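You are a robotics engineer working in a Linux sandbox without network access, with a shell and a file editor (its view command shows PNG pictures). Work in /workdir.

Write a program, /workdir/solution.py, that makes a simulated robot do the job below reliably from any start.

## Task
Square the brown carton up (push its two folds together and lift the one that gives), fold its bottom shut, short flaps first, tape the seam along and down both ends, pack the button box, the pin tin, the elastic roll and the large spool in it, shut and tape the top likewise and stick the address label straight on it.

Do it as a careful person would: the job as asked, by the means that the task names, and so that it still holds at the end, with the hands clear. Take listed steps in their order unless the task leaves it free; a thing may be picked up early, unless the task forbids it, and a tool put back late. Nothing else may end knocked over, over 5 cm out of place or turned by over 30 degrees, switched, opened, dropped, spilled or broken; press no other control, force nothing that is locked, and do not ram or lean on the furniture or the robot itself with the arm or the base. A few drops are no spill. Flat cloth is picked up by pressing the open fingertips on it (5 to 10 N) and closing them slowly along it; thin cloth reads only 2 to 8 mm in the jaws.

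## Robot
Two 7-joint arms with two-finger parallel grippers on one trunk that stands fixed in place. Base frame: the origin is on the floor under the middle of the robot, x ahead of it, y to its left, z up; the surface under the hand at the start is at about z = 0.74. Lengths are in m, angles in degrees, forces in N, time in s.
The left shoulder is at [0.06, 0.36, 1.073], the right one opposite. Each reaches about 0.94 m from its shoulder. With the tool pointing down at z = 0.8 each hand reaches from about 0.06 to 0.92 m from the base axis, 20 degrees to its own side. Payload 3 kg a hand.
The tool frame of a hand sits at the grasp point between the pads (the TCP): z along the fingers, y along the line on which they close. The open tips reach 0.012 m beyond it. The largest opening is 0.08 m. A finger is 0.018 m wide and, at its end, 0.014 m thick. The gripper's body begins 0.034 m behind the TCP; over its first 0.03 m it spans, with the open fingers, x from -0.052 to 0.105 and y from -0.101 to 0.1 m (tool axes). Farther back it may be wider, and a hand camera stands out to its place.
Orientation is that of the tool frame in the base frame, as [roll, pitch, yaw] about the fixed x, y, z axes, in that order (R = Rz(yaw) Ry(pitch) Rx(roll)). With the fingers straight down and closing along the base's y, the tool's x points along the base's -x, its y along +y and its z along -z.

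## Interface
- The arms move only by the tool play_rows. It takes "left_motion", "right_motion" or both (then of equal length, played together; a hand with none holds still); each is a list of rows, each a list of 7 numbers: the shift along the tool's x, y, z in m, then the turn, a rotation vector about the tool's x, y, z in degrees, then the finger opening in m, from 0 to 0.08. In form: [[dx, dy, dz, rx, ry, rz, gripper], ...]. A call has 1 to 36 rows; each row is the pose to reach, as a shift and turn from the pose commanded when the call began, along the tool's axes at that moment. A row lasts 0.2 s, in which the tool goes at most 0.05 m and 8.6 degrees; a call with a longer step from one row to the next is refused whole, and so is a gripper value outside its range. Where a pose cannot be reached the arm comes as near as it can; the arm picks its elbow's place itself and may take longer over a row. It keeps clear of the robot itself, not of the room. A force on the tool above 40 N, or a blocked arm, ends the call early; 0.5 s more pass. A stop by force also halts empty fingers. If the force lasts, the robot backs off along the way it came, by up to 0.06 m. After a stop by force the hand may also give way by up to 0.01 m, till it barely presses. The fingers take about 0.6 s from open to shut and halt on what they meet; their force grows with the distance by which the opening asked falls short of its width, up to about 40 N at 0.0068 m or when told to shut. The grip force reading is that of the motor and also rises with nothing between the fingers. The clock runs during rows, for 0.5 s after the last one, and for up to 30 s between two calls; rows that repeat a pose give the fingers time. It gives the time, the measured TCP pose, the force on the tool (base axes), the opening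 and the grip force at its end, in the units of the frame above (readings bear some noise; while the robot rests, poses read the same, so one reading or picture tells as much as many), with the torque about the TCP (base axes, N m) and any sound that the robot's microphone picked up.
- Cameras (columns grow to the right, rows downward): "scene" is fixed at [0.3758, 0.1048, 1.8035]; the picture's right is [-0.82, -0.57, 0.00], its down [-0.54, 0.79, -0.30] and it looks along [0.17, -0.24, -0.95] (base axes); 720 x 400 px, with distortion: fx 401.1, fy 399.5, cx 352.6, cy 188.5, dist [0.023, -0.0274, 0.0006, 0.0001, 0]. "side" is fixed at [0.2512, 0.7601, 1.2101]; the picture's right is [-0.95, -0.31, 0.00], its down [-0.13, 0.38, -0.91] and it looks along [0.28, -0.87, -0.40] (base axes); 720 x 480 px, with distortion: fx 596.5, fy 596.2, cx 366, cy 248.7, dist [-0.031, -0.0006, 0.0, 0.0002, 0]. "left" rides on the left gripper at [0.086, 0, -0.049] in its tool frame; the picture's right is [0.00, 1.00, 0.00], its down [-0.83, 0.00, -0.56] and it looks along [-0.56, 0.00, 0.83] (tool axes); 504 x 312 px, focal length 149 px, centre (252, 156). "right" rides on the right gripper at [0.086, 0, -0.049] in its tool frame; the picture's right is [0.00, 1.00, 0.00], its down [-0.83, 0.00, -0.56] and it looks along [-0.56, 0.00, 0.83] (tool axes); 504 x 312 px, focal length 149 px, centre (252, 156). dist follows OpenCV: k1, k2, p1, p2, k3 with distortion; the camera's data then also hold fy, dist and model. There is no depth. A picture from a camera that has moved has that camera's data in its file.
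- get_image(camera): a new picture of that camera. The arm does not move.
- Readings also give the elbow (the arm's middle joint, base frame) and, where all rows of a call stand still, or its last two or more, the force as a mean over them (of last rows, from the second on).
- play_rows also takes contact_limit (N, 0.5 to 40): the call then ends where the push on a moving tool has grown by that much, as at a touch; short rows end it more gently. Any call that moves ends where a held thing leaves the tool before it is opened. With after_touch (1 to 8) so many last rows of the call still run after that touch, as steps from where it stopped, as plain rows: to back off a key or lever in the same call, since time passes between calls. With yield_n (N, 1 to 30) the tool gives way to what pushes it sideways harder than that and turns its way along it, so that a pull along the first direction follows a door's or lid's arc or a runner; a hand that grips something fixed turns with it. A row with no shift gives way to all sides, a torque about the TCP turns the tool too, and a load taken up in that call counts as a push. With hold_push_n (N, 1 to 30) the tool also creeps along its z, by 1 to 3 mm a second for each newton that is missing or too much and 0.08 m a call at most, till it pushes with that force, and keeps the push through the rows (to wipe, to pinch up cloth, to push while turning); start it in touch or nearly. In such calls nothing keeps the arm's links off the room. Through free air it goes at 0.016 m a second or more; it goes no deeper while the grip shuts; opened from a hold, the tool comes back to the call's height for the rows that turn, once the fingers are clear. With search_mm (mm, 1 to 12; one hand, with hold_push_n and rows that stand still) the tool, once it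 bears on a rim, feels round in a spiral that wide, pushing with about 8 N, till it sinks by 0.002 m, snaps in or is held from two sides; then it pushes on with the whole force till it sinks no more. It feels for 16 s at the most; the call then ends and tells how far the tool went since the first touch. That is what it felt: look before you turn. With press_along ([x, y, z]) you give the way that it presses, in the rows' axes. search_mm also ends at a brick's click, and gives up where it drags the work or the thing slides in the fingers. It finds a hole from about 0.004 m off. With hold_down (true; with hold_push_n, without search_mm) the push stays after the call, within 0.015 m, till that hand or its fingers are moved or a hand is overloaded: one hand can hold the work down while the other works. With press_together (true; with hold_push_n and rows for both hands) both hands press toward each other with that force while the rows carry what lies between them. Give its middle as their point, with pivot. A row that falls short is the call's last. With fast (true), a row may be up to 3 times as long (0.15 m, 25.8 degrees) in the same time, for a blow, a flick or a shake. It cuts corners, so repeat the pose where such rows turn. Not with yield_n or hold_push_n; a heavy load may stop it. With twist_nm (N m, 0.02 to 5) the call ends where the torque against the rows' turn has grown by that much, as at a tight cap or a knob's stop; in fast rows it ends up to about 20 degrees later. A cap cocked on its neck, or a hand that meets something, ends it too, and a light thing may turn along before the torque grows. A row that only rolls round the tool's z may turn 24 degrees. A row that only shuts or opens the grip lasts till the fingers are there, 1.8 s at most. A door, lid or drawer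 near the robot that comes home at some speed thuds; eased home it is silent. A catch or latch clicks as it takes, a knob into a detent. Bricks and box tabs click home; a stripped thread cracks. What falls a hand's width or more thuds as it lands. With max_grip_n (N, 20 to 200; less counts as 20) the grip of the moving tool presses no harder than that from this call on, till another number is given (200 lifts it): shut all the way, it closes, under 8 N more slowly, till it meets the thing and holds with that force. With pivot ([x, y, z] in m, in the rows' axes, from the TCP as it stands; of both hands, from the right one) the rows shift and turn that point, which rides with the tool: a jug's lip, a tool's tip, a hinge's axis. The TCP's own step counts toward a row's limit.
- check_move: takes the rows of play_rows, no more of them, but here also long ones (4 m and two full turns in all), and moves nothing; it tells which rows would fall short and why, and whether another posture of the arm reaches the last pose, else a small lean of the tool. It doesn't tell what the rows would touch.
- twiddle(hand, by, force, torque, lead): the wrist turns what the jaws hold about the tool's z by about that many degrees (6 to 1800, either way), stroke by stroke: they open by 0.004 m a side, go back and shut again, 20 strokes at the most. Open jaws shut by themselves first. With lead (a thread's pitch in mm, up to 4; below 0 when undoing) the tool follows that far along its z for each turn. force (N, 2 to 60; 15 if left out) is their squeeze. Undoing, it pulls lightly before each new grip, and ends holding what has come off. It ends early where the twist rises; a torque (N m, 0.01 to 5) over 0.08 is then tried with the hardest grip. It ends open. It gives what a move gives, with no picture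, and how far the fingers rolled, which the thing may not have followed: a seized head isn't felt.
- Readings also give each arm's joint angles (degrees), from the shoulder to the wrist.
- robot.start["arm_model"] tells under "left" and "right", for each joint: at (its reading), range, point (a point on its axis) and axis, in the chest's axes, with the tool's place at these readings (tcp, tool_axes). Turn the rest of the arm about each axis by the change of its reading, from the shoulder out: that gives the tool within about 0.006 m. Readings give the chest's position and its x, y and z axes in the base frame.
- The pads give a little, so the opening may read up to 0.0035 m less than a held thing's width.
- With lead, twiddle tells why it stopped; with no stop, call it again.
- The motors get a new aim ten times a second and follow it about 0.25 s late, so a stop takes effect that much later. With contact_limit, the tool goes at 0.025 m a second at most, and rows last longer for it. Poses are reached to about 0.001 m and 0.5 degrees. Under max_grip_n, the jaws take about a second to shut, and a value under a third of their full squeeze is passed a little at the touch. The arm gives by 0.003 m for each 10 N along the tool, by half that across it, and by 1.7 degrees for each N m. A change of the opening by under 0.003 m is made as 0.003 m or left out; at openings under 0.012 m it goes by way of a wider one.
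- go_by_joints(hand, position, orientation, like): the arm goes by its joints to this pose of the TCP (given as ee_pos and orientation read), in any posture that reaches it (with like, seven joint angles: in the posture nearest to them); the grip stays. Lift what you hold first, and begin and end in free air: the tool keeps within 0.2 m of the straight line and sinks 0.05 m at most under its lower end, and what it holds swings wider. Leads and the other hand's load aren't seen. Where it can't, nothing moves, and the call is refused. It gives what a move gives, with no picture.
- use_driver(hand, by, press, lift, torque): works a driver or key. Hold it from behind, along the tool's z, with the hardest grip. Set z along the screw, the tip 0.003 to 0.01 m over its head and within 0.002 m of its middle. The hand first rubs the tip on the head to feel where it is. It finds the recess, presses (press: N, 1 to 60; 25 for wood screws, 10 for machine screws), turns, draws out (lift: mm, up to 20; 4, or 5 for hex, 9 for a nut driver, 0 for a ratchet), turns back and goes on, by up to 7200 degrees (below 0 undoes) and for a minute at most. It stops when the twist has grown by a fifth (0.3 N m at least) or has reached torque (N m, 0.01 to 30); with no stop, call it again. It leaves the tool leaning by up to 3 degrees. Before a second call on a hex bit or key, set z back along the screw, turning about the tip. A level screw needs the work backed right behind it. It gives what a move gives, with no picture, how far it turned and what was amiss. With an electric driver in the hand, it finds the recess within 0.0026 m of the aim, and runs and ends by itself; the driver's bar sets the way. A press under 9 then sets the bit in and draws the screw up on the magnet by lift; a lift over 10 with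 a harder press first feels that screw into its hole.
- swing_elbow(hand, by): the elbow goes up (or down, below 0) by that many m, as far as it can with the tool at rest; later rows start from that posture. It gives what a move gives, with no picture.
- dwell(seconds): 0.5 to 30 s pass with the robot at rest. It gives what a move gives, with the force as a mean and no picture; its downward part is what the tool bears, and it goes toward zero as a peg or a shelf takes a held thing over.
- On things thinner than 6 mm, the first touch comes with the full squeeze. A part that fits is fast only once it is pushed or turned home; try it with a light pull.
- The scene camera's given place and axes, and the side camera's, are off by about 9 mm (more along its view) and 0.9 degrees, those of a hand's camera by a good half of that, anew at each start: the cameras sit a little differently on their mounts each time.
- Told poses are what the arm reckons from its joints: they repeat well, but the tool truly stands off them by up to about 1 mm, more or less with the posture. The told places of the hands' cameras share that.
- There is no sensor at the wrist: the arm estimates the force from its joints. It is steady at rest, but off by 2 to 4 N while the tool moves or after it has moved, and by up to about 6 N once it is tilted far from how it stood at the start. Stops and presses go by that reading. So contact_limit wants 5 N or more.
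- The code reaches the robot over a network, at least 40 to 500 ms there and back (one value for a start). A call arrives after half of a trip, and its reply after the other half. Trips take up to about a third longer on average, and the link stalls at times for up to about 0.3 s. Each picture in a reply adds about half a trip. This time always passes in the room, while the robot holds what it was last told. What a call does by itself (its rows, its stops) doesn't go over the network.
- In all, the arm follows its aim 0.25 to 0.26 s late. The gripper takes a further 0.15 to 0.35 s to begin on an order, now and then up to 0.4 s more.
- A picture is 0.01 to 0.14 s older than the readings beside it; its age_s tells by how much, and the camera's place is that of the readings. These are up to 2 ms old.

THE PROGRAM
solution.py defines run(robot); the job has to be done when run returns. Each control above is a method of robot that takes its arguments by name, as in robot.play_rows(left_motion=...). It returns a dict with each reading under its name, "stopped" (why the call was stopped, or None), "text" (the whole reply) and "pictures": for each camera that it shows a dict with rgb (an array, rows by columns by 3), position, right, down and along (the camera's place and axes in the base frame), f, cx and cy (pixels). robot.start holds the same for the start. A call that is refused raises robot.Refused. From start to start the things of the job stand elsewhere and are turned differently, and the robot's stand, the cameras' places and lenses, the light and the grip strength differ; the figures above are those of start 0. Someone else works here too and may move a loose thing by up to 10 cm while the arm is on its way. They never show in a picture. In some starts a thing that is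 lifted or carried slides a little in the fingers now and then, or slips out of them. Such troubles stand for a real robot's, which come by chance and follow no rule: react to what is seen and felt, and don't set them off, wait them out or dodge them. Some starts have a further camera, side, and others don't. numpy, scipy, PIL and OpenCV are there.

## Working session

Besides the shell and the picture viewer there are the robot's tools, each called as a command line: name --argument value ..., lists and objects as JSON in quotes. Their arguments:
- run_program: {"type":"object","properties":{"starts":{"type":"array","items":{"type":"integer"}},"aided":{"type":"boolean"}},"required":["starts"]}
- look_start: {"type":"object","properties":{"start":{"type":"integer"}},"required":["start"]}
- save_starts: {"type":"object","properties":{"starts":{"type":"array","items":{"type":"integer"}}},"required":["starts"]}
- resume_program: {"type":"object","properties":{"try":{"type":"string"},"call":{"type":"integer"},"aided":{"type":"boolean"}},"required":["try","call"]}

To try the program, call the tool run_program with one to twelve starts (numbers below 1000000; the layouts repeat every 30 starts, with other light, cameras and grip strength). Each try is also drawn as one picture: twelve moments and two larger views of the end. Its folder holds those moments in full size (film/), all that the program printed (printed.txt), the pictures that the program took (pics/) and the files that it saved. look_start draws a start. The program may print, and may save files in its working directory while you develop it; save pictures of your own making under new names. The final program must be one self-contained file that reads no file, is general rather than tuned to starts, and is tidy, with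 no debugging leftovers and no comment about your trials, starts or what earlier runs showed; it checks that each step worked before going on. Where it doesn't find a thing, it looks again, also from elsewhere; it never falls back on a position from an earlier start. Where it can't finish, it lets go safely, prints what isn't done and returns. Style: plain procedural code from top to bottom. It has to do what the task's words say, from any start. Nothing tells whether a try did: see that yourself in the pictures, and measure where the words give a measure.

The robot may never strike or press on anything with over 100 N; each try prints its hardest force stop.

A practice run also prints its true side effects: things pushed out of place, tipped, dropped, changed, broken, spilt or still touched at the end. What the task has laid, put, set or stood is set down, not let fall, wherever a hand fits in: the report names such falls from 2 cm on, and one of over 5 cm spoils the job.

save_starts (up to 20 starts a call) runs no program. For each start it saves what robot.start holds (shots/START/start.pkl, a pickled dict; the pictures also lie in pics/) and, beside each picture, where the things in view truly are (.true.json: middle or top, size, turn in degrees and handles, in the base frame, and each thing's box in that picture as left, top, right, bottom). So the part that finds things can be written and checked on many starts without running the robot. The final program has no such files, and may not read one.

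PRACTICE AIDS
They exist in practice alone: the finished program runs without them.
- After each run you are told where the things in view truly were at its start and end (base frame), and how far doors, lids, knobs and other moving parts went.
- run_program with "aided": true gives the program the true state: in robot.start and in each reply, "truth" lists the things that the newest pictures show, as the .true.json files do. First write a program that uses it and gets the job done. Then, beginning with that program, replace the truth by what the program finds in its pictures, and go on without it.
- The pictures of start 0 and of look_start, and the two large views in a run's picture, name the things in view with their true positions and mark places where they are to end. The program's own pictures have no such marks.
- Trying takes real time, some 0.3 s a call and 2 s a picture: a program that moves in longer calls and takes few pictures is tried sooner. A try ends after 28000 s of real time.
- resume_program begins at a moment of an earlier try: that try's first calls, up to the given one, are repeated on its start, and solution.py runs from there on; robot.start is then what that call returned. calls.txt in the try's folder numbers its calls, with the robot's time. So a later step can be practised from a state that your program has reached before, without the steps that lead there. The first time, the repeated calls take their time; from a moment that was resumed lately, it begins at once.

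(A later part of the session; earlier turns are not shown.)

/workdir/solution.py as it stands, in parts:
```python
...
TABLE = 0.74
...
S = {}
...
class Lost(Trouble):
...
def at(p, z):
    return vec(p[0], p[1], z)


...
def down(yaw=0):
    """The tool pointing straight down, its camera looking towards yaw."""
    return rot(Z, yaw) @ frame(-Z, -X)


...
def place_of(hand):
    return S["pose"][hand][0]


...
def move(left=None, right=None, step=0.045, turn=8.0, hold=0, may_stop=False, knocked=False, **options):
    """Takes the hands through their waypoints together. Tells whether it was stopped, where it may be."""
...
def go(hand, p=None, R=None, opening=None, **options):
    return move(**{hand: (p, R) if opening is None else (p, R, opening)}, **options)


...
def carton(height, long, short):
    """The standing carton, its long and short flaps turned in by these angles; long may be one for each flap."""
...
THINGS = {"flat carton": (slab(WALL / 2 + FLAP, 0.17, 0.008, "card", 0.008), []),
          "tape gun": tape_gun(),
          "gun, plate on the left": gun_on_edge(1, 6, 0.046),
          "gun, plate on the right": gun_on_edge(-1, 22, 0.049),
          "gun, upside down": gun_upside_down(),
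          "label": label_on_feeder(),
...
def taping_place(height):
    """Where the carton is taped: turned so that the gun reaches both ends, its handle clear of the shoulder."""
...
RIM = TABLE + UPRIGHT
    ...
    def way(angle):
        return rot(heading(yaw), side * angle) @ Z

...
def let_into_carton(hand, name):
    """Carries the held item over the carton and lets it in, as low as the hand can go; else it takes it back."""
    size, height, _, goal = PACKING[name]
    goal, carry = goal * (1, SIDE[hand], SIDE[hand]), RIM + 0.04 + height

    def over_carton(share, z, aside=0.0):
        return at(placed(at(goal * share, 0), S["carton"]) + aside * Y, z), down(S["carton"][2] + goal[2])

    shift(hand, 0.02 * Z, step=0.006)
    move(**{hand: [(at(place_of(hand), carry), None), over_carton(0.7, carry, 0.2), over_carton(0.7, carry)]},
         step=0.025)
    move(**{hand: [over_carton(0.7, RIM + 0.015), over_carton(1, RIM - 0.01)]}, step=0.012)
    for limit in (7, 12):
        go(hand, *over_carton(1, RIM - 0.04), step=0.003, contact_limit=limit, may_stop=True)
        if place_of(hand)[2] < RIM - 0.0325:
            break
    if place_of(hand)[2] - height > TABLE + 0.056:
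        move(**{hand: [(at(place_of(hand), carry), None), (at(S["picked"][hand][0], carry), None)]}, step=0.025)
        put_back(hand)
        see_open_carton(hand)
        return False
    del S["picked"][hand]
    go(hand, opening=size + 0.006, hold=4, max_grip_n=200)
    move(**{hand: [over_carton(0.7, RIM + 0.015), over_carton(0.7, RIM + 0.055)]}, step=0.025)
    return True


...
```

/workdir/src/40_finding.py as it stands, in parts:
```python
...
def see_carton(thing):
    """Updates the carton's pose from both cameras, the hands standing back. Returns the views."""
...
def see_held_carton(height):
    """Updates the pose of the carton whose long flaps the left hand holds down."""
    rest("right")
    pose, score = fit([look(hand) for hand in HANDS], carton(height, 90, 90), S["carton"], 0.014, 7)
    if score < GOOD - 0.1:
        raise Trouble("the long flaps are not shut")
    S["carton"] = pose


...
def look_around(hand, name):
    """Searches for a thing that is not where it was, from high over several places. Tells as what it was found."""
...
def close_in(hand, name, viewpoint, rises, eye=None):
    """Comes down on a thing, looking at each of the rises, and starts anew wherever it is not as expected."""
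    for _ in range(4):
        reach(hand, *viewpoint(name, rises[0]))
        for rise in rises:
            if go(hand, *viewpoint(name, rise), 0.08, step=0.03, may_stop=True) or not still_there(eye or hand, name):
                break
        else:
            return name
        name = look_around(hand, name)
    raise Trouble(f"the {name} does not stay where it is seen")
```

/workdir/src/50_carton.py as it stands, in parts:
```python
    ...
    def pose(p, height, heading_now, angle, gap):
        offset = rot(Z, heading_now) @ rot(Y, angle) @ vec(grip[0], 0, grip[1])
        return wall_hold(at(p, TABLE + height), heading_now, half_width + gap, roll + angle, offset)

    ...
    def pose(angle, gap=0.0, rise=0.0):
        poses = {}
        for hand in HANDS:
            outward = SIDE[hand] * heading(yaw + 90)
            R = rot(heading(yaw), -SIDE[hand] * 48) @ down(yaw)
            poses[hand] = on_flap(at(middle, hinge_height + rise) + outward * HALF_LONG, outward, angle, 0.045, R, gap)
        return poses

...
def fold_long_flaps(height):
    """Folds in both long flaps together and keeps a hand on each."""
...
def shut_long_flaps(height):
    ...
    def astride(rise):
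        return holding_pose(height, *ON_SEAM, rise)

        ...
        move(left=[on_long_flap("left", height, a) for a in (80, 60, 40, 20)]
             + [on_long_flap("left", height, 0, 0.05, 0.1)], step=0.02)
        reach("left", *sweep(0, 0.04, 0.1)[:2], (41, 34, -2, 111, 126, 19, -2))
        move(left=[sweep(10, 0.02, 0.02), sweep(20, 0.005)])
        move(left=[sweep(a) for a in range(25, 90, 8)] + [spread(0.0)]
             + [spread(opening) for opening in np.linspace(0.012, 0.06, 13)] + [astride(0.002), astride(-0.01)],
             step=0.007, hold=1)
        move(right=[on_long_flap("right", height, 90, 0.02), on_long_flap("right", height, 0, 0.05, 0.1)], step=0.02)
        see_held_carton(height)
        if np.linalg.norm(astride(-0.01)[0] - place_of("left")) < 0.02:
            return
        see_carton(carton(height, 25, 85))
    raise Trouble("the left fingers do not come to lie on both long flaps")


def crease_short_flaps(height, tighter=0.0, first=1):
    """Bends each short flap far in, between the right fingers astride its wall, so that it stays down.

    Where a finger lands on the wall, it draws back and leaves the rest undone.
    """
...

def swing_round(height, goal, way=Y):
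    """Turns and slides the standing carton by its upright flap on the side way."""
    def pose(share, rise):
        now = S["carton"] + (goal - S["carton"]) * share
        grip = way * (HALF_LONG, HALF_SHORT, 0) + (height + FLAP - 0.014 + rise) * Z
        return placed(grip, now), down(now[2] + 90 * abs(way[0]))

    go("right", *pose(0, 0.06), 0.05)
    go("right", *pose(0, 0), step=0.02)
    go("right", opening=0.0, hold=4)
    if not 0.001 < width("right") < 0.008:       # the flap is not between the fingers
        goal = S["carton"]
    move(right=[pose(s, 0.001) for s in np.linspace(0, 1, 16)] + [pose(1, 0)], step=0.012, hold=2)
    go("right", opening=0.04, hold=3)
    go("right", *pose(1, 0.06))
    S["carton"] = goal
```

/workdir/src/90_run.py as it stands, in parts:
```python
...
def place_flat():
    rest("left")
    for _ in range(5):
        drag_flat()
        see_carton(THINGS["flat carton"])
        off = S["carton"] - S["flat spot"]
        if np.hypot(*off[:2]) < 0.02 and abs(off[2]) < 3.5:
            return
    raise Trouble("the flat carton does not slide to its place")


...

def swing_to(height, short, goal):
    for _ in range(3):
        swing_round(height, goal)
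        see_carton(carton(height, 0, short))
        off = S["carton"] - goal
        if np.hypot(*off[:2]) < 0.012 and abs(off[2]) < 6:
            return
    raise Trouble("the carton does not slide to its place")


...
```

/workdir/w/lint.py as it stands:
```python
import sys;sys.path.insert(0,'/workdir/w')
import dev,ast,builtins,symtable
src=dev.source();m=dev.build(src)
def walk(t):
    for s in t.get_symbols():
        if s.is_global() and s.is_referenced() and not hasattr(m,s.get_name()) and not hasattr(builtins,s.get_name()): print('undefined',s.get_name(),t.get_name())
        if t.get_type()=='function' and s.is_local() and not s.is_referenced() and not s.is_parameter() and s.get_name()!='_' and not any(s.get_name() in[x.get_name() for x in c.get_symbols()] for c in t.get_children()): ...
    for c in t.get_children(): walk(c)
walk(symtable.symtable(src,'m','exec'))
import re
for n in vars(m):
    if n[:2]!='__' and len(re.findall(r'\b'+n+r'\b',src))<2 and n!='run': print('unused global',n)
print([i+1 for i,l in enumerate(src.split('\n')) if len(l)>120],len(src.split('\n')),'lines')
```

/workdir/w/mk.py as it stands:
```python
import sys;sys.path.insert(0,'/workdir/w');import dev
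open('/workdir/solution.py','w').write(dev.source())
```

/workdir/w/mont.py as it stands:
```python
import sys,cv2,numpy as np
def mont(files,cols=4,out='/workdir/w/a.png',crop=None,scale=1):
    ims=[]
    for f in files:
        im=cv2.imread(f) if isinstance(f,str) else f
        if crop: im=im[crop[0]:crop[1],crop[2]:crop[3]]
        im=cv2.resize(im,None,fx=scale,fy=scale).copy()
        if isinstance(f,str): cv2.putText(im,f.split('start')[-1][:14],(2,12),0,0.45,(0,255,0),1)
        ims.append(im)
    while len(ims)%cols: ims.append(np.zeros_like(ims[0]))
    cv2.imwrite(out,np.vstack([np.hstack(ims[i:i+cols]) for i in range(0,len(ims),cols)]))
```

View /workdir/w/a.png

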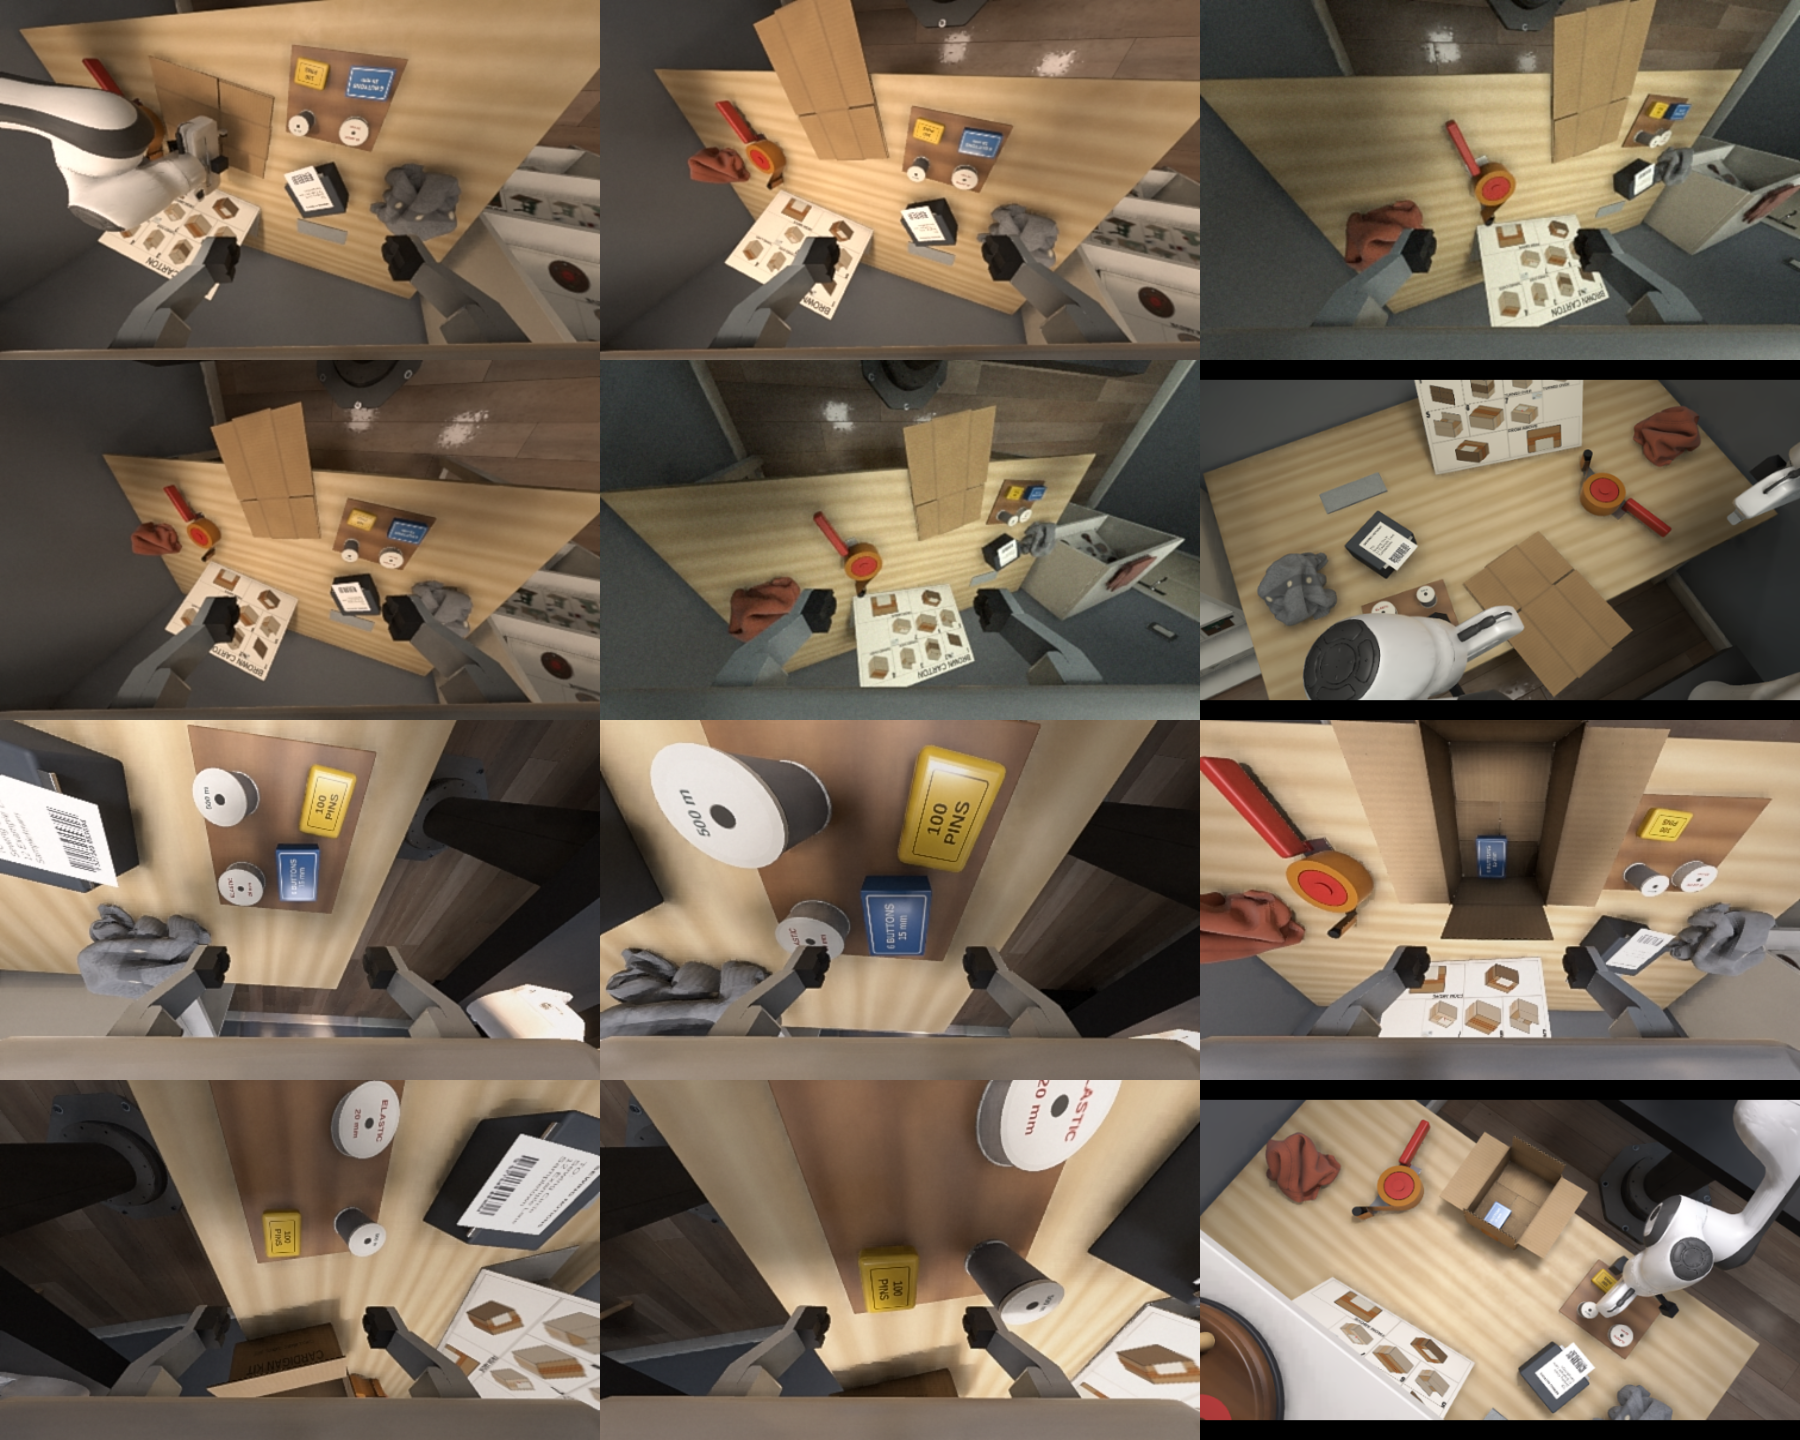

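```bash
cd /workdir; cp -r src old/src_125; grep -n "^def move" -A48 src/*.py | cut -d- -f3- | tail -n 30; P=$(grep -l "def let_into_carton" src/*.py); cat > /tmp/e.py <<EOF
def sub(f, pairs):
    s = open(f).read()
    for a, b in pairs:
        assert s.count(a) == 1, (f, a, s.count(a))
        s = s.replace(a, b)
    open(f, "w").write(s)

sub("src/40_finding.py", [('''    """Updates the pose of the carton whose long flaps the left hand holds down."""
''', '''    """Updates the pose of the carton whose long flaps the left hand holds down."""
''')])
sub("src/50_carton.py", [
('''    for _ in range(3):
        fold_long_flaps(height)
''', '''    for _ in range(4):
        fold_long_flaps(height)
'''),
('''        see_held_carton(height)
        if np.linalg.norm(astride(-0.01)[0] - place_of("left")) < 0.02:
            return
        see_carton(carton(height, 25, 85))
''', '''        try:
            see_held_carton(height)
            if np.linalg.norm(astride(-0.01)[0] - place_of("left")) < 0.02:
                return
        except Trouble:
            go("left", place_of("left") + 0.1 * Z, step=0.02, may_stop=True)       # a flap has sprung up again
        see_carton(carton(height, 25, 85))
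        off = S["carton"] - taping_place(height)
        if np.hypot(*off[:2]) > 0.035 or abs(off[2]) > 15:
            swing_to(height, 85, taping_place(height), 25)
'''),
('''def swing_round(height, goal, way=Y):
    """Turns and slides the standing carton by its upright flap on the side way."""
''', '''def swing_round(height, goal, way=Y, lean=0):
    """Turns and slides the standing carton by its flap on the side way, which stands or leans in a little."""
'''),
('''    go("right", *pose(0, 0.06), 0.05)
''', '''    go("right", *pose(0, 0.06), np.interp(lean, (0, 25), (0.05, 0.08)))
'''),
])
sub("src/90_run.py", [
('''        see_carton(THINGS["flat carton"])
''', '''        try:
            see_carton(THINGS["flat carton"])
        except Trouble:
            S["carton"] = S[look_around("right", "flat carton")]
'''),
('''def swing_to(height, short, goal):
    for _ in range(3):
        swing_round(height, goal)
        see_carton(carton(height, 0, short))
''', '''def swing_to(height, short, goal, long=0):
    for _ in range(3):
        swing_round(height, goal, lean=long)
        see_carton(carton(height, long, short))
'''),
])
sub("$P", [
('''    move(**{hand: [(at(place_of(hand), carry), None), over_carton(0.7, carry, 0.2), over_carton(0.7, carry)]},
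         step=0.025)
    move(**{hand: [over_carton(0.7, RIM + 0.015), over_carton(1, RIM - 0.01)]}, step=0.012)
    for limit in (7, 12):
''', '''    across = [(at(place_of(hand), carry), None), over_carton(0.7, carry, 0.2), over_carton(0.7, carry)]
    inside = [over_carton(0.7, RIM + 0.015), over_carton(1, RIM - 0.01)]
    stopped = move(**{hand: across}, step=0.025, may_stop=True) or move(**{hand: inside}, step=0.012, may_stop=True)
    for limit in () if stopped else (7, 12):
'''),
('''    if place_of(hand)[2] - height > TABLE + 0.056:
''', '''    if stopped or place_of(hand)[2] - height > TABLE + 0.056:
'''),
])
EOF
python /tmp/e.py && python w/mk.py && python w/lint.py; python -c "import solution"; diff old/solution_125.py solution.py | wc -l; grep -n "class Lost\|class Trouble" -A2 src/*.py; grep -n "def taping_place" -A8 src/*.py; cp solution.py old/solution_126.py
```

```text
            S["pose"] = {hand: measured(hand) for hand in HANDS}
        slip = re.search(r"row (\d+) \((left|right) hand\): the held thing left", S["reply"]["text"])
        if slip and slip[2] not in S["picked"] and not S["lifted"]:
            # A flap has slid off the fingers, as it may.
            return move(**{hand: rows[hand][first + int(slip[1]) - 1:] for hand in rows}, may_stop=may_stop, **options)
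        knock = re.search(r"row (\d+) \((left|right) hand\): the force on the tool passed", stopped or "")
        if knock and not may_stop and not knocked:
            ahead = {hand: rows[hand][min(first + int(knock[1]), end) - 1:] for hand in rows}
            if np.linalg.norm(ahead[knock[2]][0][0] - place_of(knock[2])) < 0.012:
                # The hand has not had to back off, so it was a brief knock: it goes on once, slowly.
                return move(**ahead, step=0.003, turn=3, hold=hold, knocked=True, **options)
        short = dict(re.findall(r"(left|right) hand out of reach.*?row (\d+)", S["reply"]["text"]))
        end = min([end] + [first + int(row) for row in short.values()])
        for hand in rows:
            p, R, S["opening"][hand] = rows[hand][end - 1]
            if hand in short and not stopped and np.linalg.norm(measured(hand)[0] - p) > 0.012:
                stopped = "a pose is out of reach"
            S["pose"][hand] = measured(hand) if stopped or hand in short else (p, R)
            if hand in short:
                rows[hand][end:] = catch_up(hand, rows[hand][end:])
        if stopped and not may_stop:
            raise (Lost if "left the tool" in stopped else Trouble)(stopped)
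        if stopped:
            return True
        first = end
    return False


def go(hand, p=None, R=None, opening=None, **options):
    return move(**{hand: (p, R) if opening is None else (p, R, opening)}, **options)
unused p0 move
unused R0 move
unused level edge_maps
unused now residuals
unused side lying_reel
unused hand survey
unused views see_tube
unused others flap_angles
unused rise square_up
unused corner tape_seam
unused size item_grip
unused height item_grip
unused behind item_grip
unused below item_grip
unused yaws item_grip
unused x make_room
unused floor colours_in_carton
unused far peel_label
[] 1971 lines
60
src/10_base.py:25:class Trouble(Exception):
src/10_base.py-26-    """A step did not work."""
src/10_base.py-27-
--
src/10_base.py:29:class Lost(Trouble):
src/10_base.py-30-    """What a hand held has left its fingers."""
src/10_base.py-31-
src/60_tape.py:25:def taping_place(height):
src/60_tape.py-26-    """Where the carton is taped: turned so that the gun reaches both ends, its handle clear of the shoulder."""
src/60_tape.py-27-    x, y, _ = S["tape spot"]
src/60_tape.py-28-    nearest = 0.565 if height == BOTTOM_UP else min(S["edge"] + 0.243, 0.53 + 1.2 * (-0.2 - y))
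src/60_tape.py-29-    square_at = 0.601 if height == BOTTOM_UP else 0.579
src/60_tape.py-30-    x = max(x, nearest)
src/60_tape.py-31-    return vec(x, y, min(13 - 170 * max(0, -0.2 - y), (square_at - x) / 0.0036))
src/60_tape.py-32-
src/60_tape.py-33-
```

```bash
cd /workdir; P=$(grep -l "def let_into_carton" src/*.py); python - <<EOF
f="$P"
s=open(f).read()
a=s.index("    across = [(at(place_of(hand), carry), None), over_carton(0.7, carry, 0.2)")
b=s.index("        move(**{hand: [(at(place_of(hand), carry), None), (at(S[\"picked\"][hand][0], carry), None)]}")
s=s[:a]+'''    try:
        move(**{hand: [(at(place_of(hand), carry), None), over_carton(0.7, carry, 0.2), over_carton(0.7, carry)]},
             step=0.025)
        move(**{hand: [over_carton(0.7, RIM + 0.015), over_carton(1, RIM - 0.01)]}, step=0.012)
        for limit in (7, 12):
            go(hand, *over_carton(1, RIM - 0.04), step=0.003, contact_limit=limit, may_stop=True)
            if place_of(hand)[2] < RIM - 0.0325:
                break
        blocked = place_of(hand)[2] - height > TABLE + 0.056
    except Lost:
        raise
    except Trouble:
        blocked = True
    if blocked:
'''+s[b:]
open(f,"w").write(s)
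EOF
python w/mk.py && python -c "import solution" && diff old/solution_125.py solution.py; cp solution.py old/solution_126.py
```

```text
1198c1198
<     for _ in range(3):
---
>     for _ in range(4):
1208,1210c1208,1213
<         see_held_carton(height)
<         if np.linalg.norm(astride(-0.01)[0] - place_of("left")) < 0.02:
<             return
---
>         try:
>             see_held_carton(height)
>             if np.linalg.norm(astride(-0.01)[0] - place_of("left")) < 0.02:
>                 return
>         except Trouble:
>             go("left", place_of("left") + 0.1 * Z, step=0.02, may_stop=True)       # a flap has sprung up again
1211a1215,1217
>         off = S["carton"] - taping_place(height)
>         if np.hypot(*off[:2]) > 0.035 or abs(off[2]) > 15:
>             swing_to(height, 85, taping_place(height), 25)
1238,1239c1244,1245
< def swing_round(height, goal, way=Y):
<     """Turns and slides the standing carton by its upright flap on the side way."""
---
> def swing_round(height, goal, way=Y, lean=0):
>     """Turns and slides the standing carton by its flap on the side way, which stands or leans in a little."""
1245c1251
<     go("right", *pose(0, 0.06), 0.05)
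---
>     go("right", *pose(0, 0.06), np.interp(lean, (0, 25), (0.05, 0.08)))
1665,1672c1671,1684
<     move(**{hand: [(at(place_of(hand), carry), None), over_carton(0.7, carry, 0.2), over_carton(0.7, carry)]},
<          step=0.025)
<     move(**{hand: [over_carton(0.7, RIM + 0.015), over_carton(1, RIM - 0.01)]}, step=0.012)
<     for limit in (7, 12):
<         go(hand, *over_carton(1, RIM - 0.04), step=0.003, contact_limit=limit, may_stop=True)
<         if place_of(hand)[2] < RIM - 0.0325:
<             break
<     if place_of(hand)[2] - height > TABLE + 0.056:
---
>     try:
>         move(**{hand: [(at(place_of(hand), carry), None), over_carton(0.7, carry, 0.2), over_carton(0.7, carry)]},
>              step=0.025)
>         move(**{hand: [over_carton(0.7, RIM + 0.015), over_carton(1, RIM - 0.01)]}, step=0.012)
>         for limit in (7, 12):
>             go(hand, *over_carton(1, RIM - 0.04), step=0.003, contact_limit=limit, may_stop=True)
>             if place_of(hand)[2] < RIM - 0.0325:
>                 break
>         blocked = place_of(hand)[2] - height > TABLE + 0.056
>     except Lost:
>         raise
>     except Trouble:
>         blocked = True
>     if blocked:
1807c1819,1822
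<         see_carton(THINGS["flat carton"])
---
>         try:
>             see_carton(THINGS["flat carton"])
>         except Trouble:
>             S["carton"] = S[look_around("right", "flat carton")]
1832c1847
< def swing_to(height, short, goal):
---
> def swing_to(height, short, goal, long=0):
1834,1835c1849,1850
<         swing_round(height, goal)
<         see_carton(carton(height, 0, short))
---
>         swing_round(height, goal, lean=long)
>         see_carton(carton(height, long, short))
```

run_program --starts '[186,209,191,187]'

```text
start 186: the program ran to its end; ended at 1181 s after 519 calls; force stops 0; side effects: button box was let fall 4 cm into its place; pin tin was let fall 4 cm into its place; elastic roll was let fall 3 cm into its place; picture: runs/126_start186/film.png
truly, at the start (base frame, m): brown carton middle [0.464, -0.192, 0.742], turned -62.0 degrees; button box middle [0.4, 0.102, 0.76], turned -86.0 degrees; brown carton inside top [0.424, -0.213, 0.813], turned -62.0 degrees; pin tin middle [0.402, -0.002, 0.758], turned -94.0 degrees; elastic roll middle [0.488, 0.104, 0.76], turned -89.0 degrees; large spool middle [0.49, 0.0, 0.776], turned -89.0 degrees; address label middle [0.624, 0.045, 0.815], turned -95.0 degrees; notions board middle [0.445, 0.051, 0.744], turned -89.0 degrees; label feeder middle [0.65, 0.043, 0.777], turned -95.0 degrees; brown carton back bottom flap middle [0.452, -0.356, 0.751], turned to 0.0 degrees (shut 90.0, open 0.0); brown carton back wall middle [0.529, -0.316, 0.751], turned to 178.0 degrees (shut 90.0, open 0.0); brown carton left top flap middle [0.523, -0.128, 0.748], turned to 0.0 degrees (shut 90.0, open 0.0); brown carton back top flap middle [0.605, -0.277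, 0.751], turned to 0.0 degrees (shut 90.0, open 0.0); grey cardigan middle [0.645, 0.259, 0.768], its own corners (two of the hem, then the upper outer ends) [[0.653, 0.333, 0.743], [0.715, 0.18, 0.743], [0.644, 0.204, 0.745], [0.588, 0.261, 0.742]], the middle of its top edge [0.703, 0.286, 0.742], 16% lying open; brown carton right top flap middle [0.616, -0.305, 0.744], turned to -0.0 degrees (shut 90.0, open 0.0); brown carton front top flap middle [0.54, -0.152, 0.742], turned to 0.0 degrees (shut 90.0, open 0.0)
truly, at the end (base frame, m): brown carton middle [0.521, -0.145, 0.792], turned 15.0 degrees; button box middle [0.596, -0.191, 0.759], turned 16.0 degrees; brown carton inside top [0.539, -0.215, 0.748], turned 15.0 degrees; pin tin middle [0.484, -0.218, 0.757], turned -170.0 degrees; elastic roll middle [0.549, -0.247, 0.755], turned -78.0 degrees; large spool middle [0.539, -0.191, 0.771], turned -76.0 degrees; address label middle [0.549, -0.213, 0.845], turned -75.0 degrees; red tape gun middle [0.489, -0.541, 0.769], turned 12.0 degrees; notions board middle [0.445, 0.051, 0.744], turned -89.0 degrees; label feeder middle [0.65, 0.043, 0.777], turned -95.0 degrees; grey cardigan middle [0.645, 0.259, 0.768], its own corners (two of the hem, then the upper outer ends) [[0.653, 0.333, 0.743], [0.715, 0.18, 0.743], [0.644, 0.204, 0.745], [0.588, 0.261, 0.742]], the middle of its top edge [0.703, 0.286, 0.742], 16% lying open; brown carton front top flap middle [0.53, -0.18, 0.843], turned to 90.3 degrees (shut 90.0, open 0.0); brown carton back top flap middle [0.551, -0.249, 0.843], turned to 90.2 degrees (shut 90.0, open 0.0); brown carton back wall middle [0.561, -0.283, 0.792], turned to 91.4 degrees (shut 90.0, open 0.0); orange shorts middle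 [0.625, -0.795, 0.782], its own corners (two of the hem, then the upper outer ends) [[0.577, -0.767, 0.741], [0.611, -0.851, 0.741], [0.663, -0.819, 0.744], [0.662, -0.77, 0.741]], the middle of its top edge [0.699, -0.775, 0.742], 19% lying open; brown carton left top flap middle [0.477, -0.231, 0.839], turned to 90.0 degrees (shut 90.0, open 0.0)
truly, parts that move: brown carton back bottom flap turns from 90 (shut) to 0 (open) degrees: 0 at the start, -0.4 to 90.4 on the way, 90 at the end; brown carton back wall turns from 90 (shut) to 0 (open) degrees: 178 at the start, 45.2 to 178 on the way, 91.4 at the end; brown carton left top flap turns from 90 (shut) to 0 (open) degrees: 0 at the start, 0 to 144.2 on the way, 90 at the end; brown carton back top flap turns from 90 (shut) to 0 (open) degrees: 0 at the start, -148 to 90.4 on the way, 90.2 at the end; brown carton right top flap turns from 90 (shut) to 0 (open) degrees: -0 at the start, -0 to 149.5 on the way, 90 at the end; brown carton front top flap turns from 90 (shut) to 0 (open) degrees: 0 at the start, -157.3 to 90.4 on the way, 90.3 at the end; brown carton front bottom flap turns from 90 (shut) to 0 (open) degrees: 0 at the start, -0.1 to 90.4 on the way, 90 at the end; brown carton left bottom flap turns from 90 (shut) to 0 (open) degrees: 0 at the start, 0 to 151.5 on the way, 89.7 at the end

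start 209: the program ran to its end; ended at 1050 s after 472 calls; force stops 0; side effects: button box was let fall 3 cm into its place; pin tin was let fall 2 cm into its place; picture: runs/126_start209/film.png
truly, at the start (base frame, m): brown carton middle [0.617, -0.158, 0.742], turned -83.0 degrees; button box middle [0.502, 0.186, 0.76], turned -82.0 degrees; brown carton inside top [0.573, -0.163, 0.813], turned -83.0 degrees; pin tin middle [0.512, 0.082, 0.758], turned -90.0 degrees; elastic roll middle [0.59, 0.193, 0.76], turned -85.0 degrees; large spool middle [0.599, 0.09, 0.776], turned -85.0 degrees; address label middle [0.778, 0.068, 0.815], turned -85.0 degrees; brown carton left bottom flap middle [0.532, -0.138, 0.748], turned to 0.0 degrees (shut 90.0, open 0.0); brown carton front bottom flap middle [0.532, -0.168, 0.742], turned to 0.0 degrees (shut 90.0, open 0.0); brown carton left wall middle [0.614, -0.128, 0.748], turned to 2.0 degrees (shut 90.0, open 0.0); brown carton back bottom flap middle [0.549, -0.307, 0.751], turned to 0.0 degrees (shut 90.0, open 0.0); brown carton back wall middle [0.634, -0.297, 0.751], turned to 178.0 degrees (shut 90.0, open 0.0); notions board middle [0.551, 0.138, 0.744], turned -85.0 degrees; brown carton left top flap middle [0.696, -0.118, 0.748], turned to 0.0 degrees (shut 90.0, open 0.0); brown carton front top flap middle [0.703, -0.147, 0.742], turned to 0.0 degrees (shut 90.0, open 0.0); brown carton back top flap middle [0.72, -0.286, 0.751], turned to 0.0 degrees (shut 90.0, open 0.0)
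truly, at the end (base frame, m): brown carton middle [0.615, -0.132, 0.792], turned -3.0 degrees; button box middle [0.673, -0.197, 0.759], turned 1.0 degrees; brown carton inside top [0.611, -0.203, 0.748], turned -3.0 degrees; pin tin middle [0.556, -0.186, 0.757], turned 178.0 degrees; elastic roll middle [0.613, -0.227, 0.755], turned -89.0 degrees; large spool middle [0.611, -0.179, 0.771], turned -87.0 degrees; address label middle [0.612, -0.206, 0.845], turned -92.0 degrees; red tape gun middle [0.648, -0.534, 0.769], turned 14.0 degrees; notions board middle [0.551, 0.138, 0.744], turned -85.0 degrees; brown carton front top flap middle [0.613, -0.167, 0.843], turned to 90.3 degrees (shut 90.0, open 0.0); brown carton back top flap middle [0.613, -0.24, 0.843], turned to 90.2 degrees (shut 90.0, open 0.0); brown carton back wall middle [0.611, -0.275, 0.792], turned to 91.5 degrees (shut 90.0, open 0.0); label feeder middle [0.804, 0.07, 0.777], turned -85.0 degrees; grey cardigan middle [0.795, 0.259, 0.768], its own corners (two of the hem, then the upper outer ends) [[0.803, 0.333, 0.743], [0.865, 0.18, 0.743], [0.794, 0.205, 0.745], [0.738, 0.261, 0.742]], the middle of its top edge [0.853, 0.287, 0.742], 16% lying open; brown carton left top flap middle [0.547, -0.199, 0.839], turned to 90.0 degrees (shut 90.0, open 0.0); brown carton right top flap middle [0.679, -0.208, 0.839], turned to 90.0 degrees (shut 90.0, open 0.0)
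truly, parts that move: brown carton left bottom flap turns from 90 (shut) to 0 (open) degrees: 0 at the start, 0 to 153.3 on the way, 89.7 at the end; brown carton front bottom flap turns from 90 (shut) to 0 (open) degrees: 0 at the start, 0 to 90.4 on the way, 90 at the end; brown carton left wall turns from 90 (shut) to 0 (open) degrees: 2 at the start, 2 to 135 on the way, 88.5 at the end; brown carton back bottom flap turns from 90 (shut) to 0 (open) degrees: 0 at the start, -0.7 to 90.4 on the way, 90 at the end; brown carton back wall turns from 90 (shut) to 0 (open) degrees: 178 at the start, 45 to 178 on the way, 91.5 at the end; brown carton left top flap turns from 90 (shut) to 0 (open) degrees: 0 at the start, 0 to 148.9 on the way, 90 at the end; brown carton front top flap turns from 90 (shut) to 0 (open) degrees: 0 at the start, -153.2 to 90.4 on the way, 90.3 at the end; brown carton back top flap turns from 90 (shut) to 0 (open) degrees: 0 at the start, -148.1 to 90.4 on the way, 90.2 at the end

start 191: the program ran to its end; ended at 289 s after 143 calls; force stops 8, the hardest at 53 N; side effects: none; picture: runs/126_start191/film.png
truly, at the start (base frame, m): brown carton middle [0.635, -0.106, 0.742], turned -103.0 degrees; button box middle [0.505, 0.208, 0.76], turned -94.0 degrees; brown carton inside top [0.591, -0.096, 0.813], turned -103.0 degrees; pin tin middle [0.493, 0.105, 0.758], turned -102.0 degrees; elastic roll middle [0.593, 0.198, 0.76], turned -97.0 degrees; large spool middle [0.581, 0.095, 0.776], turned -97.0 degrees; address label middle [0.727, 0.123, 0.815], turned -62.0 degrees; brown carton back bottom flap middle [0.518, -0.222, 0.751], turned to 0.0 degrees (shut 90.0, open 0.0); brown carton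 back wall middle [0.602, -0.242, 0.751], turned to 178.0 degrees (shut 90.0, open 0.0); brown carton right bottom flap middle [0.515, -0.252, 0.744], turned to -0.0 degrees (shut 90.0, open 0.0); brown carton back top flap middle [0.686, -0.262, 0.751], turned to 0.0 degrees (shut 90.0, open 0.0); grey cardigan middle [0.745, 0.359, 0.768], its own corners (two of the hem, then the upper outer ends) [[0.753, 0.433, 0.743], [0.815, 0.28, 0.743], [0.744, 0.305, 0.745], [0.688, 0.361, 0.742]], the middle of its top edge [0.802, 0.387, 0.742], 16% lying open; brown carton front bottom flap middle [0.551, -0.086, 0.742], turned to 0.0 degrees (shut 90.0, open 0.0); brown carton left bottom flap middle [0.562, -0.058, 0.748], turned to 0.0 degrees (shut 90.0, open 0.0); red tape gun middle [0.609, -0.446, 0.769], turned 18.0 degrees; brown carton left wall middle [0.642, -0.077, 0.748], turned to 2.0 degrees (shut 90.0, open 0.0)
truly, at the end (base frame, m): brown carton middle [0.477, -0.321, 0.771], turned 89.0 degrees; button box middle [0.505, 0.208, 0.76], turned -94.0 degrees; brown carton inside top [0.521, -0.301, 0.84], turned 89.0 degrees; pin tin middle [0.493, 0.105, 0.758], turned -102.0 degrees; elastic roll middle [0.593, 0.198, 0.76], turned -97.0 degrees; large spool middle [0.581, 0.095, 0.776], turned -97.0 degrees; address label middle [0.727, 0.123, 0.815], turned -62.0 degrees; notions board middle [0.543, 0.151, 0.744], turned -97.0 degrees; brown carton left wall middle [0.476, -0.346, 0.803], turned to 16.5 degrees (shut 90.0, open 0.0); brown carton left top flap middle [0.393, -0.345, 0.803], turned to -0.8 degrees (shut 90.0, open 0.0); brown carton left bottom flap middle [0.558, -0.348, 0.804], turned to -0.9 degrees (shut 90.0, open 0.0);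 red tape gun middle [0.609, -0.446, 0.769], turned 18.0 degrees; brown carton front top flap middle [0.39, -0.319, 0.77], turned to 0.7 degrees (shut 90.0, open 0.0); brown carton front bottom flap middle [0.563, -0.322, 0.773], turned to 2.0 degrees (shut 90.0, open 0.0); brown carton back wall middle [0.479, -0.18, 0.775], turned to 163.5 degrees (shut 90.0, open 0.0); label feeder middle [0.75, 0.136, 0.777], turned -62.0 degrees
truly, parts that move: brown carton back bottom flap turns from 90 (shut) to 0 (open) degrees: 0 at the start, 0 to 0 on the way, 0 at the end; brown carton back wall turns from 90 (shut) to 0 (open) degrees: 178 at the start, 135.1 to 178 on the way, 163.5 at the end; brown carton right bottom flap turns from 90 (shut) to 0 (open) degrees: -0 at the start, -0 to 0.9 on the way, 0.7 at the end; brown carton back top flap turns from 90 (shut) to 0 (open) degrees: 0 at the start, -0.9 to 0.5 on the way, -0.8 at the end; brown carton front bottom flap turns from 90 (shut) to 0 (open) degrees: 0 at the start, 0 to 2.7 on the way, 2 at the end; brown carton left bottom flap turns from 90 (shut) to 0 (open) degrees: 0 at the start, -1.5 to 0 on the way, -0.9 at the end; brown carton left wall turns from 90 (shut) to 0 (open) degrees: 2 at the start, 2 to 44.9 on the way, 16.5 at the end; brown carton right wall turns from 90 (shut) to 0 (open) degrees: 2 at the start, 2 to 44.9 on the way, 16.5 at the end
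Stopped: the carton does not stay square. Not done: squaring the carton up, turning it bottom up, folding its bottom shut, taping its bottom, turning it upright, packing, standing its flaps up, folding its top shut, taping its top, labelling.

start 187: the program ran to its end; ended at 1169 s after 541 calls; force stops 1, the hardest at 43 N; side effects: button box was let fall 3 cm into its place; pin tin was let fall 2 cm into its place; elastic roll was let fall 3 cm into its place; picture: runs/126_start187/film.png
truly, at the start (base frame, m): brown carton middle [0.651, -0.278, 0.742], turned -44.0 degrees; button box middle [0.596, 0.052, 0.76], turned -87.0 degrees; brown carton inside top [0.62, -0.31, 0.813], turned -44.0 degrees; pin tin middle [0.596, -0.052, 0.758], turned -95.0 degrees; elastic roll middle [0.684, 0.052, 0.76], turned -90.0 degrees; large spool middle [0.684, -0.052, 0.776], turned -90.0 degrees; address label middle [0.833, -0.014, 0.815], turned -104.0 degrees; brown carton left bottom flap middle [0.572, -0.317, 0.748], turned to 0.0 degrees (shut 90.0, open 0.0); brown carton front bottom flap middle [0.591, -0.34, 0.742], turned to 0.0 degrees (shut 90.0, open 0.0); brown carton left wall middle [0.629, -0.257, 0.748], turned to 2.0 degrees (shut 90.0, open 0.0); brown carton back bottom flap middle [0.692, -0.437, 0.751], turned to 0.0 degrees (shut 90.0, open 0.0); notions board middle [0.64, 0.0, 0.744], turned -90.0 degrees; brown carton back wall middle [0.752, -0.375, 0.751], turned to 178.0 degrees (shut 90.0, open 0.0); brown carton left top flap middle [0.687, -0.198, 0.748], turned to 0.0 degrees (shut 90.0, open 0.0); brown carton front top flap middle [0.711, -0.216, 0.742], turned to 0.0 degrees (shut 90.0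, open 0.0); brown carton back top flap middle [0.812, -0.313, 0.751], turned to 0.0 degrees (shut 90.0, open 0.0)
truly, at the end (base frame, m): brown carton middle [0.639, -0.188, 0.792], turned -8.0 degrees; button box middle [0.69, -0.282, 0.759], turned 170.0 degrees; brown carton inside top [0.629, -0.259, 0.748], turned -8.0 degrees; pin tin middle [0.569, -0.271, 0.757], turned 173.0 degrees; elastic roll middle [0.636, -0.241, 0.755], turned -144.0 degrees; large spool middle [0.624, -0.291, 0.771], turned -98.0 degrees; address label middle [0.63, -0.26, 0.845], turned -97.0 degrees; red tape gun middle [0.68, -0.624, 0.769], turned 11.0 degrees; notions board middle [0.634, 0.0, 0.744], turned -90.0 degrees; brown carton back top flap middle [0.625, -0.295, 0.843], turned to 90.2 degrees (shut 90.0, open 0.0); brown carton front top flap middle [0.634, -0.223, 0.843], turned to 90.3 degrees (shut 90.0, open 0.0); brown carton back wall middle [0.62, -0.331, 0.792], turned to 90.6 degrees (shut 90.0, open 0.0); brown carton left top flap middle [0.564, -0.25, 0.839], turned to 89.9 degrees (shut 90.0, open 0.0); brown carton right top flap middle [0.695, -0.269, 0.839], turned to 89.9 degrees (shut 90.0, open 0.0); brown carton left wall middle [0.528, -0.245, 0.792], turned to 89.4 degrees (shut 90.0, open 0.0); grey cardigan middle [0.845, 0.209, 0.768], its own corners (two of the hem, then the upper outer ends) [[0.853, 0.283, 0.743], [0.915, 0.13, 0.743], [0.844, 0.154, 0.745], [0.788, 0.211, 0.742]], the middle of its top edge [0.903, 0.236, 0.742], 16% lying open
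truly, parts that move: brown carton left bottom flap turns from 90 (shut) to 0 (open) degrees: 0 at the start, 0 to 148.4 on the way, 89.7 at the end; brown carton front bottom flap turns from 90 (shut) to 0 (open) degrees: 0 at the start, 0 to 90.3 on the way, 90 at the end; brown carton left wall turns from 90 (shut) to 0 (open) degrees: 2 at the start, 2 to 135 on the way, 89.4 at the end; brown carton back bottom flap turns from 90 (shut) to 0 (open) degrees: 0 at the start, -0.7 to 90.4 on the way, 90 at the end; brown carton back wall turns from 90 (shut) to 0 (open) degrees: 178 at the start, 45 to 178 on the way, 90.6 at the end; brown carton left top flap turns from 90 (shut) to 0 (open) degrees: 0 at the start, -0.2 to 143.5 on the way, 89.9 at the end; brown carton front top flap turns from 90 (shut) to 0 (open) degrees: 0 at the start, -149.6 to 90.3 on the way, 90.3 at the end; brown carton back top flap turns from 90 (shut) to 0 (open) degrees: 0 at the start, -152 to 90.4 on the way, 90.2 at the end
```

```bash
cd /workdir; head -n 48 runs/126_start191/calls.txt | tr '\n' ';'; grep -n "flat carton" src/*.py | cut -c1-200; grep -n "def spans_of" -A8 src/*.py; grep -n "def plan_places" -A32 src/*.py | cut -d- -f3-
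cd w; python -c "
from mont import mont
import glob,cv2
p=sorted(glob.glob('../runs/126_start191/pics/*.png'))
p=[f for f in p if '000_left' not in f and '000_right' not in f and '000_side' not in f]
q=[p[0]]+p[9:19]+sorted(glob.glob('../runs/126_start191/film/*.png'))[1:6]
print(q)
mont([cv2.resize(cv2.imread(f),(500,310)) for f in q],4)
"
```

```text
1 2.0 s play_rows;2 2.0 s get_image;3 2.3 s get_image;4 4.9 s play_rows;5 5.0 s get_image;6 5.2 s get_image;7 7.4 s play_rows;8 7.5 s get_image;9 7.7 s get_image;10 18.9 s play_rows;11 19.0 s get_image;12 19.2 s get_image;13 22.4 s play_rows;14 22.5 s get_image;15 22.7 s get_image;16 28.1 s play_rows;17 29.4 s go_by_joints;18 31.2 s go_by_joints;19 31.9 s play_rows;20 32.0 s get_image;21 33.9 s play_rows;22 34.0 s get_image;23 35.0 s play_rows;24 36.7 s play_rows;25 38.1 s play_rows;26 44.9 s play_rows;27 46.2 s play_rows;28 49.6 s play_rows;29 50.4 s go_by_joints;30 52.0 s go_by_joints;31 52.0 s get_image;32 52.2 s get_image;33 53.7 s play_rows;34 53.8 s get_image;35 54.0 s get_image;36 55.0 s play_rows;37 58.0 s play_rows;38 58.0 s get_image;39 60.6 s play_rows;40 60.7 s get_image;41 64.6 s go_by_joints;42 65.4 s play_rows;43 65.5 s get_image;44 67.2 s play_rows;45 67.3 s get_image;46 68.3 s play_rows;47 70.0 s play_rows;48 71.3 s play_rows;src/10_base.py:1:"""Set up a flat carton, tape its bottom, pack four notions in it, tape its top and label it."""
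src/30_things.py:155:THINGS = {"flat carton": (slab(WALL / 2 + FLAP, 0.17, 0.008, "card", 0.008), []),
src/40_finding.py:13:AREAS = {"flat carton": (vec(0.6, -0.2, 15), (0.22, 0.25, 90)), "tape gun": (vec(0.6, -0.5, 0), (0.22, 0.2, 60)),
src/40_finding.py:48:    views += look_from((at(S["board"], 1.0), down(0)), (at(S["flat carton"] - 0.08 * Y, 0.98), down(90)))
src/40_finding.py:54:    S["carton"] = S["flat carton"]
src/40_finding.py:132:        fits = [(spot_carton(views, tube(a) if a else THINGS["flat carton"]), a) for a in angles]
src/50_carton.py:4:    """Slides the flat carton to its place, square to the robot, under the open right fingertips."""
src/50_carton.py:7:        return yaw + wrap(S["flat carton"][2] - yaw, 90)
src/50_carton.py:11:        wanted = -wrap(S["flat carton"][2] - 20, 180) - 20
src/50_carton.py:14:    S["flat carton"] = S["carton"]
src/50_carton.py:15:    close_in("right", "flat carton", lambda name, rise: (at(S[name], TABLE + rise), down(grip_yaw())),
src/50_carton.py:17:    middle, goal, start_yaw = S["flat carton"], S["flat spot"], grip_yaw()
src/90_run.py:13:            see_carton(THINGS["flat carton"])
src/90_run.py:15:            S["carton"] = S[look_around("right", "flat carton")]
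src/90_run.py:19:    raise Trouble("the flat carton does not slide to its place")
src/40_finding.py:27:def spans_of(name, distance, turn):
src/40_finding.py-28-    return distance, distance, 0 if name in ROUND else turn
src/40_finding.py-29-
src/40_finding.py-30-
src/40_finding.py-31-def survey():
src/40_finding.py-32-    """Finds the table's edge and all things, and with them how the hands' cameras truly sit."""
src/40_finding.py-33-    views = look_from((vec(0.42, 0.15, 1.1), down(0)), (vec(0.42, -0.35, 1.1), down(0)))
src/40_finding.py-34-    views += overview(0.62, -0.12) + overview(0.52, 0)
src/40_finding.py-35-    for hand in HANDS:
src/40_finding.py:57:def plan_places():
    """Chooses where the carton lies, is turned over, packed and taped, between the gun and the things on the left."""
    edge, right = S["edge"], placed(HUB, S["tape gun"])[1] + 0.055
    things = np.r_[placed(rim(0.1, 0.085, 0, 9), S["board"]), placed(rim(0.075, 0.059, 0, 9) + 0.013 * X, S["label"])]

    def left(x):
        return things[things[:, 0] < x + 0.16, 1].min(initial=0.2)

    def place(x, room_right, room_left, wish=-0.2):
        low, high = right + room_right, left(x) - room_left
        return vec(x, np.clip(wish, low, high) if low <= high else (low + high) / 2, 0)

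    S["flat spot"] = place(edge + 0.105, 0.2, 0.215)
    if abs(S["large spool"][0] - S["flat spot"][0]) < 0.055:
        S["flat spot"][1] = min(S["flat spot"][1], S["large spool"][1] - 0.328)
    S["left limit"], S["right limit"] = left(edge + 0.105), right
    S["spot"] = place(max(edge + 0.115, 0.46), 0.215, 0.205)
    S["pack spot"] = place(max(edge + 0.09, 0.46), 0.15, 0.19, -0.16)
    S["tape spot"] = place(0.58 + 0.45 * (edge - 0.395), 0.13, 0.15)


def rest_pose(hand):
    """Clear of the carton, with the camera turned to it."""
    x, y, _ = S["carton"]
    return vec(np.clip(x - 0.04, 0.42, 0.56), y + SIDE[hand] * 0.34, 1.08), rot(X, -SIDE[hand] * 20) @ down(0)


def rest(*hands):
    hands = [hand for hand in hands if np.linalg.norm(place_of(hand) - rest_pose(hand)[0]) > 0.04
             or angle_between(turn_of(hand), rest_pose(hand)[1]) > 5]
    if hands:
        move(**{hand: [(at(place_of(hand), max(place_of(hand)[2], 1.05)), None), (rest_pose(hand)[0], None, 0.08)]
                for hand in hands}, may_stop=True)
['../runs/126_start191/pics/000_scene.png', '../runs/126_start191/pics/016_left.png', '../runs/126_start191/pics/017_right.png', '../runs/126_start191/pics/023_left.png', '../runs/126_start191/pics/026_left.png', '../runs/126_start191/pics/037_left.png', '../runs/126_start191/pics/038_right.png', '../runs/126_start191/pics/040_left.png', '../runs/126_start191/pics/041_right.png', '../runs/126_start191/pics/045_right.png', '../runs/126_start191/pics/047_right.png', '../runs/126_start191/film/01_28s.png', '../runs/126_start191/film/02_50s.png', '../runs/126_start191/film/03_65s.png', '../runs/126_start191/film/04_83s.png', '../runs/126_start191/film/05_103s.png']
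```

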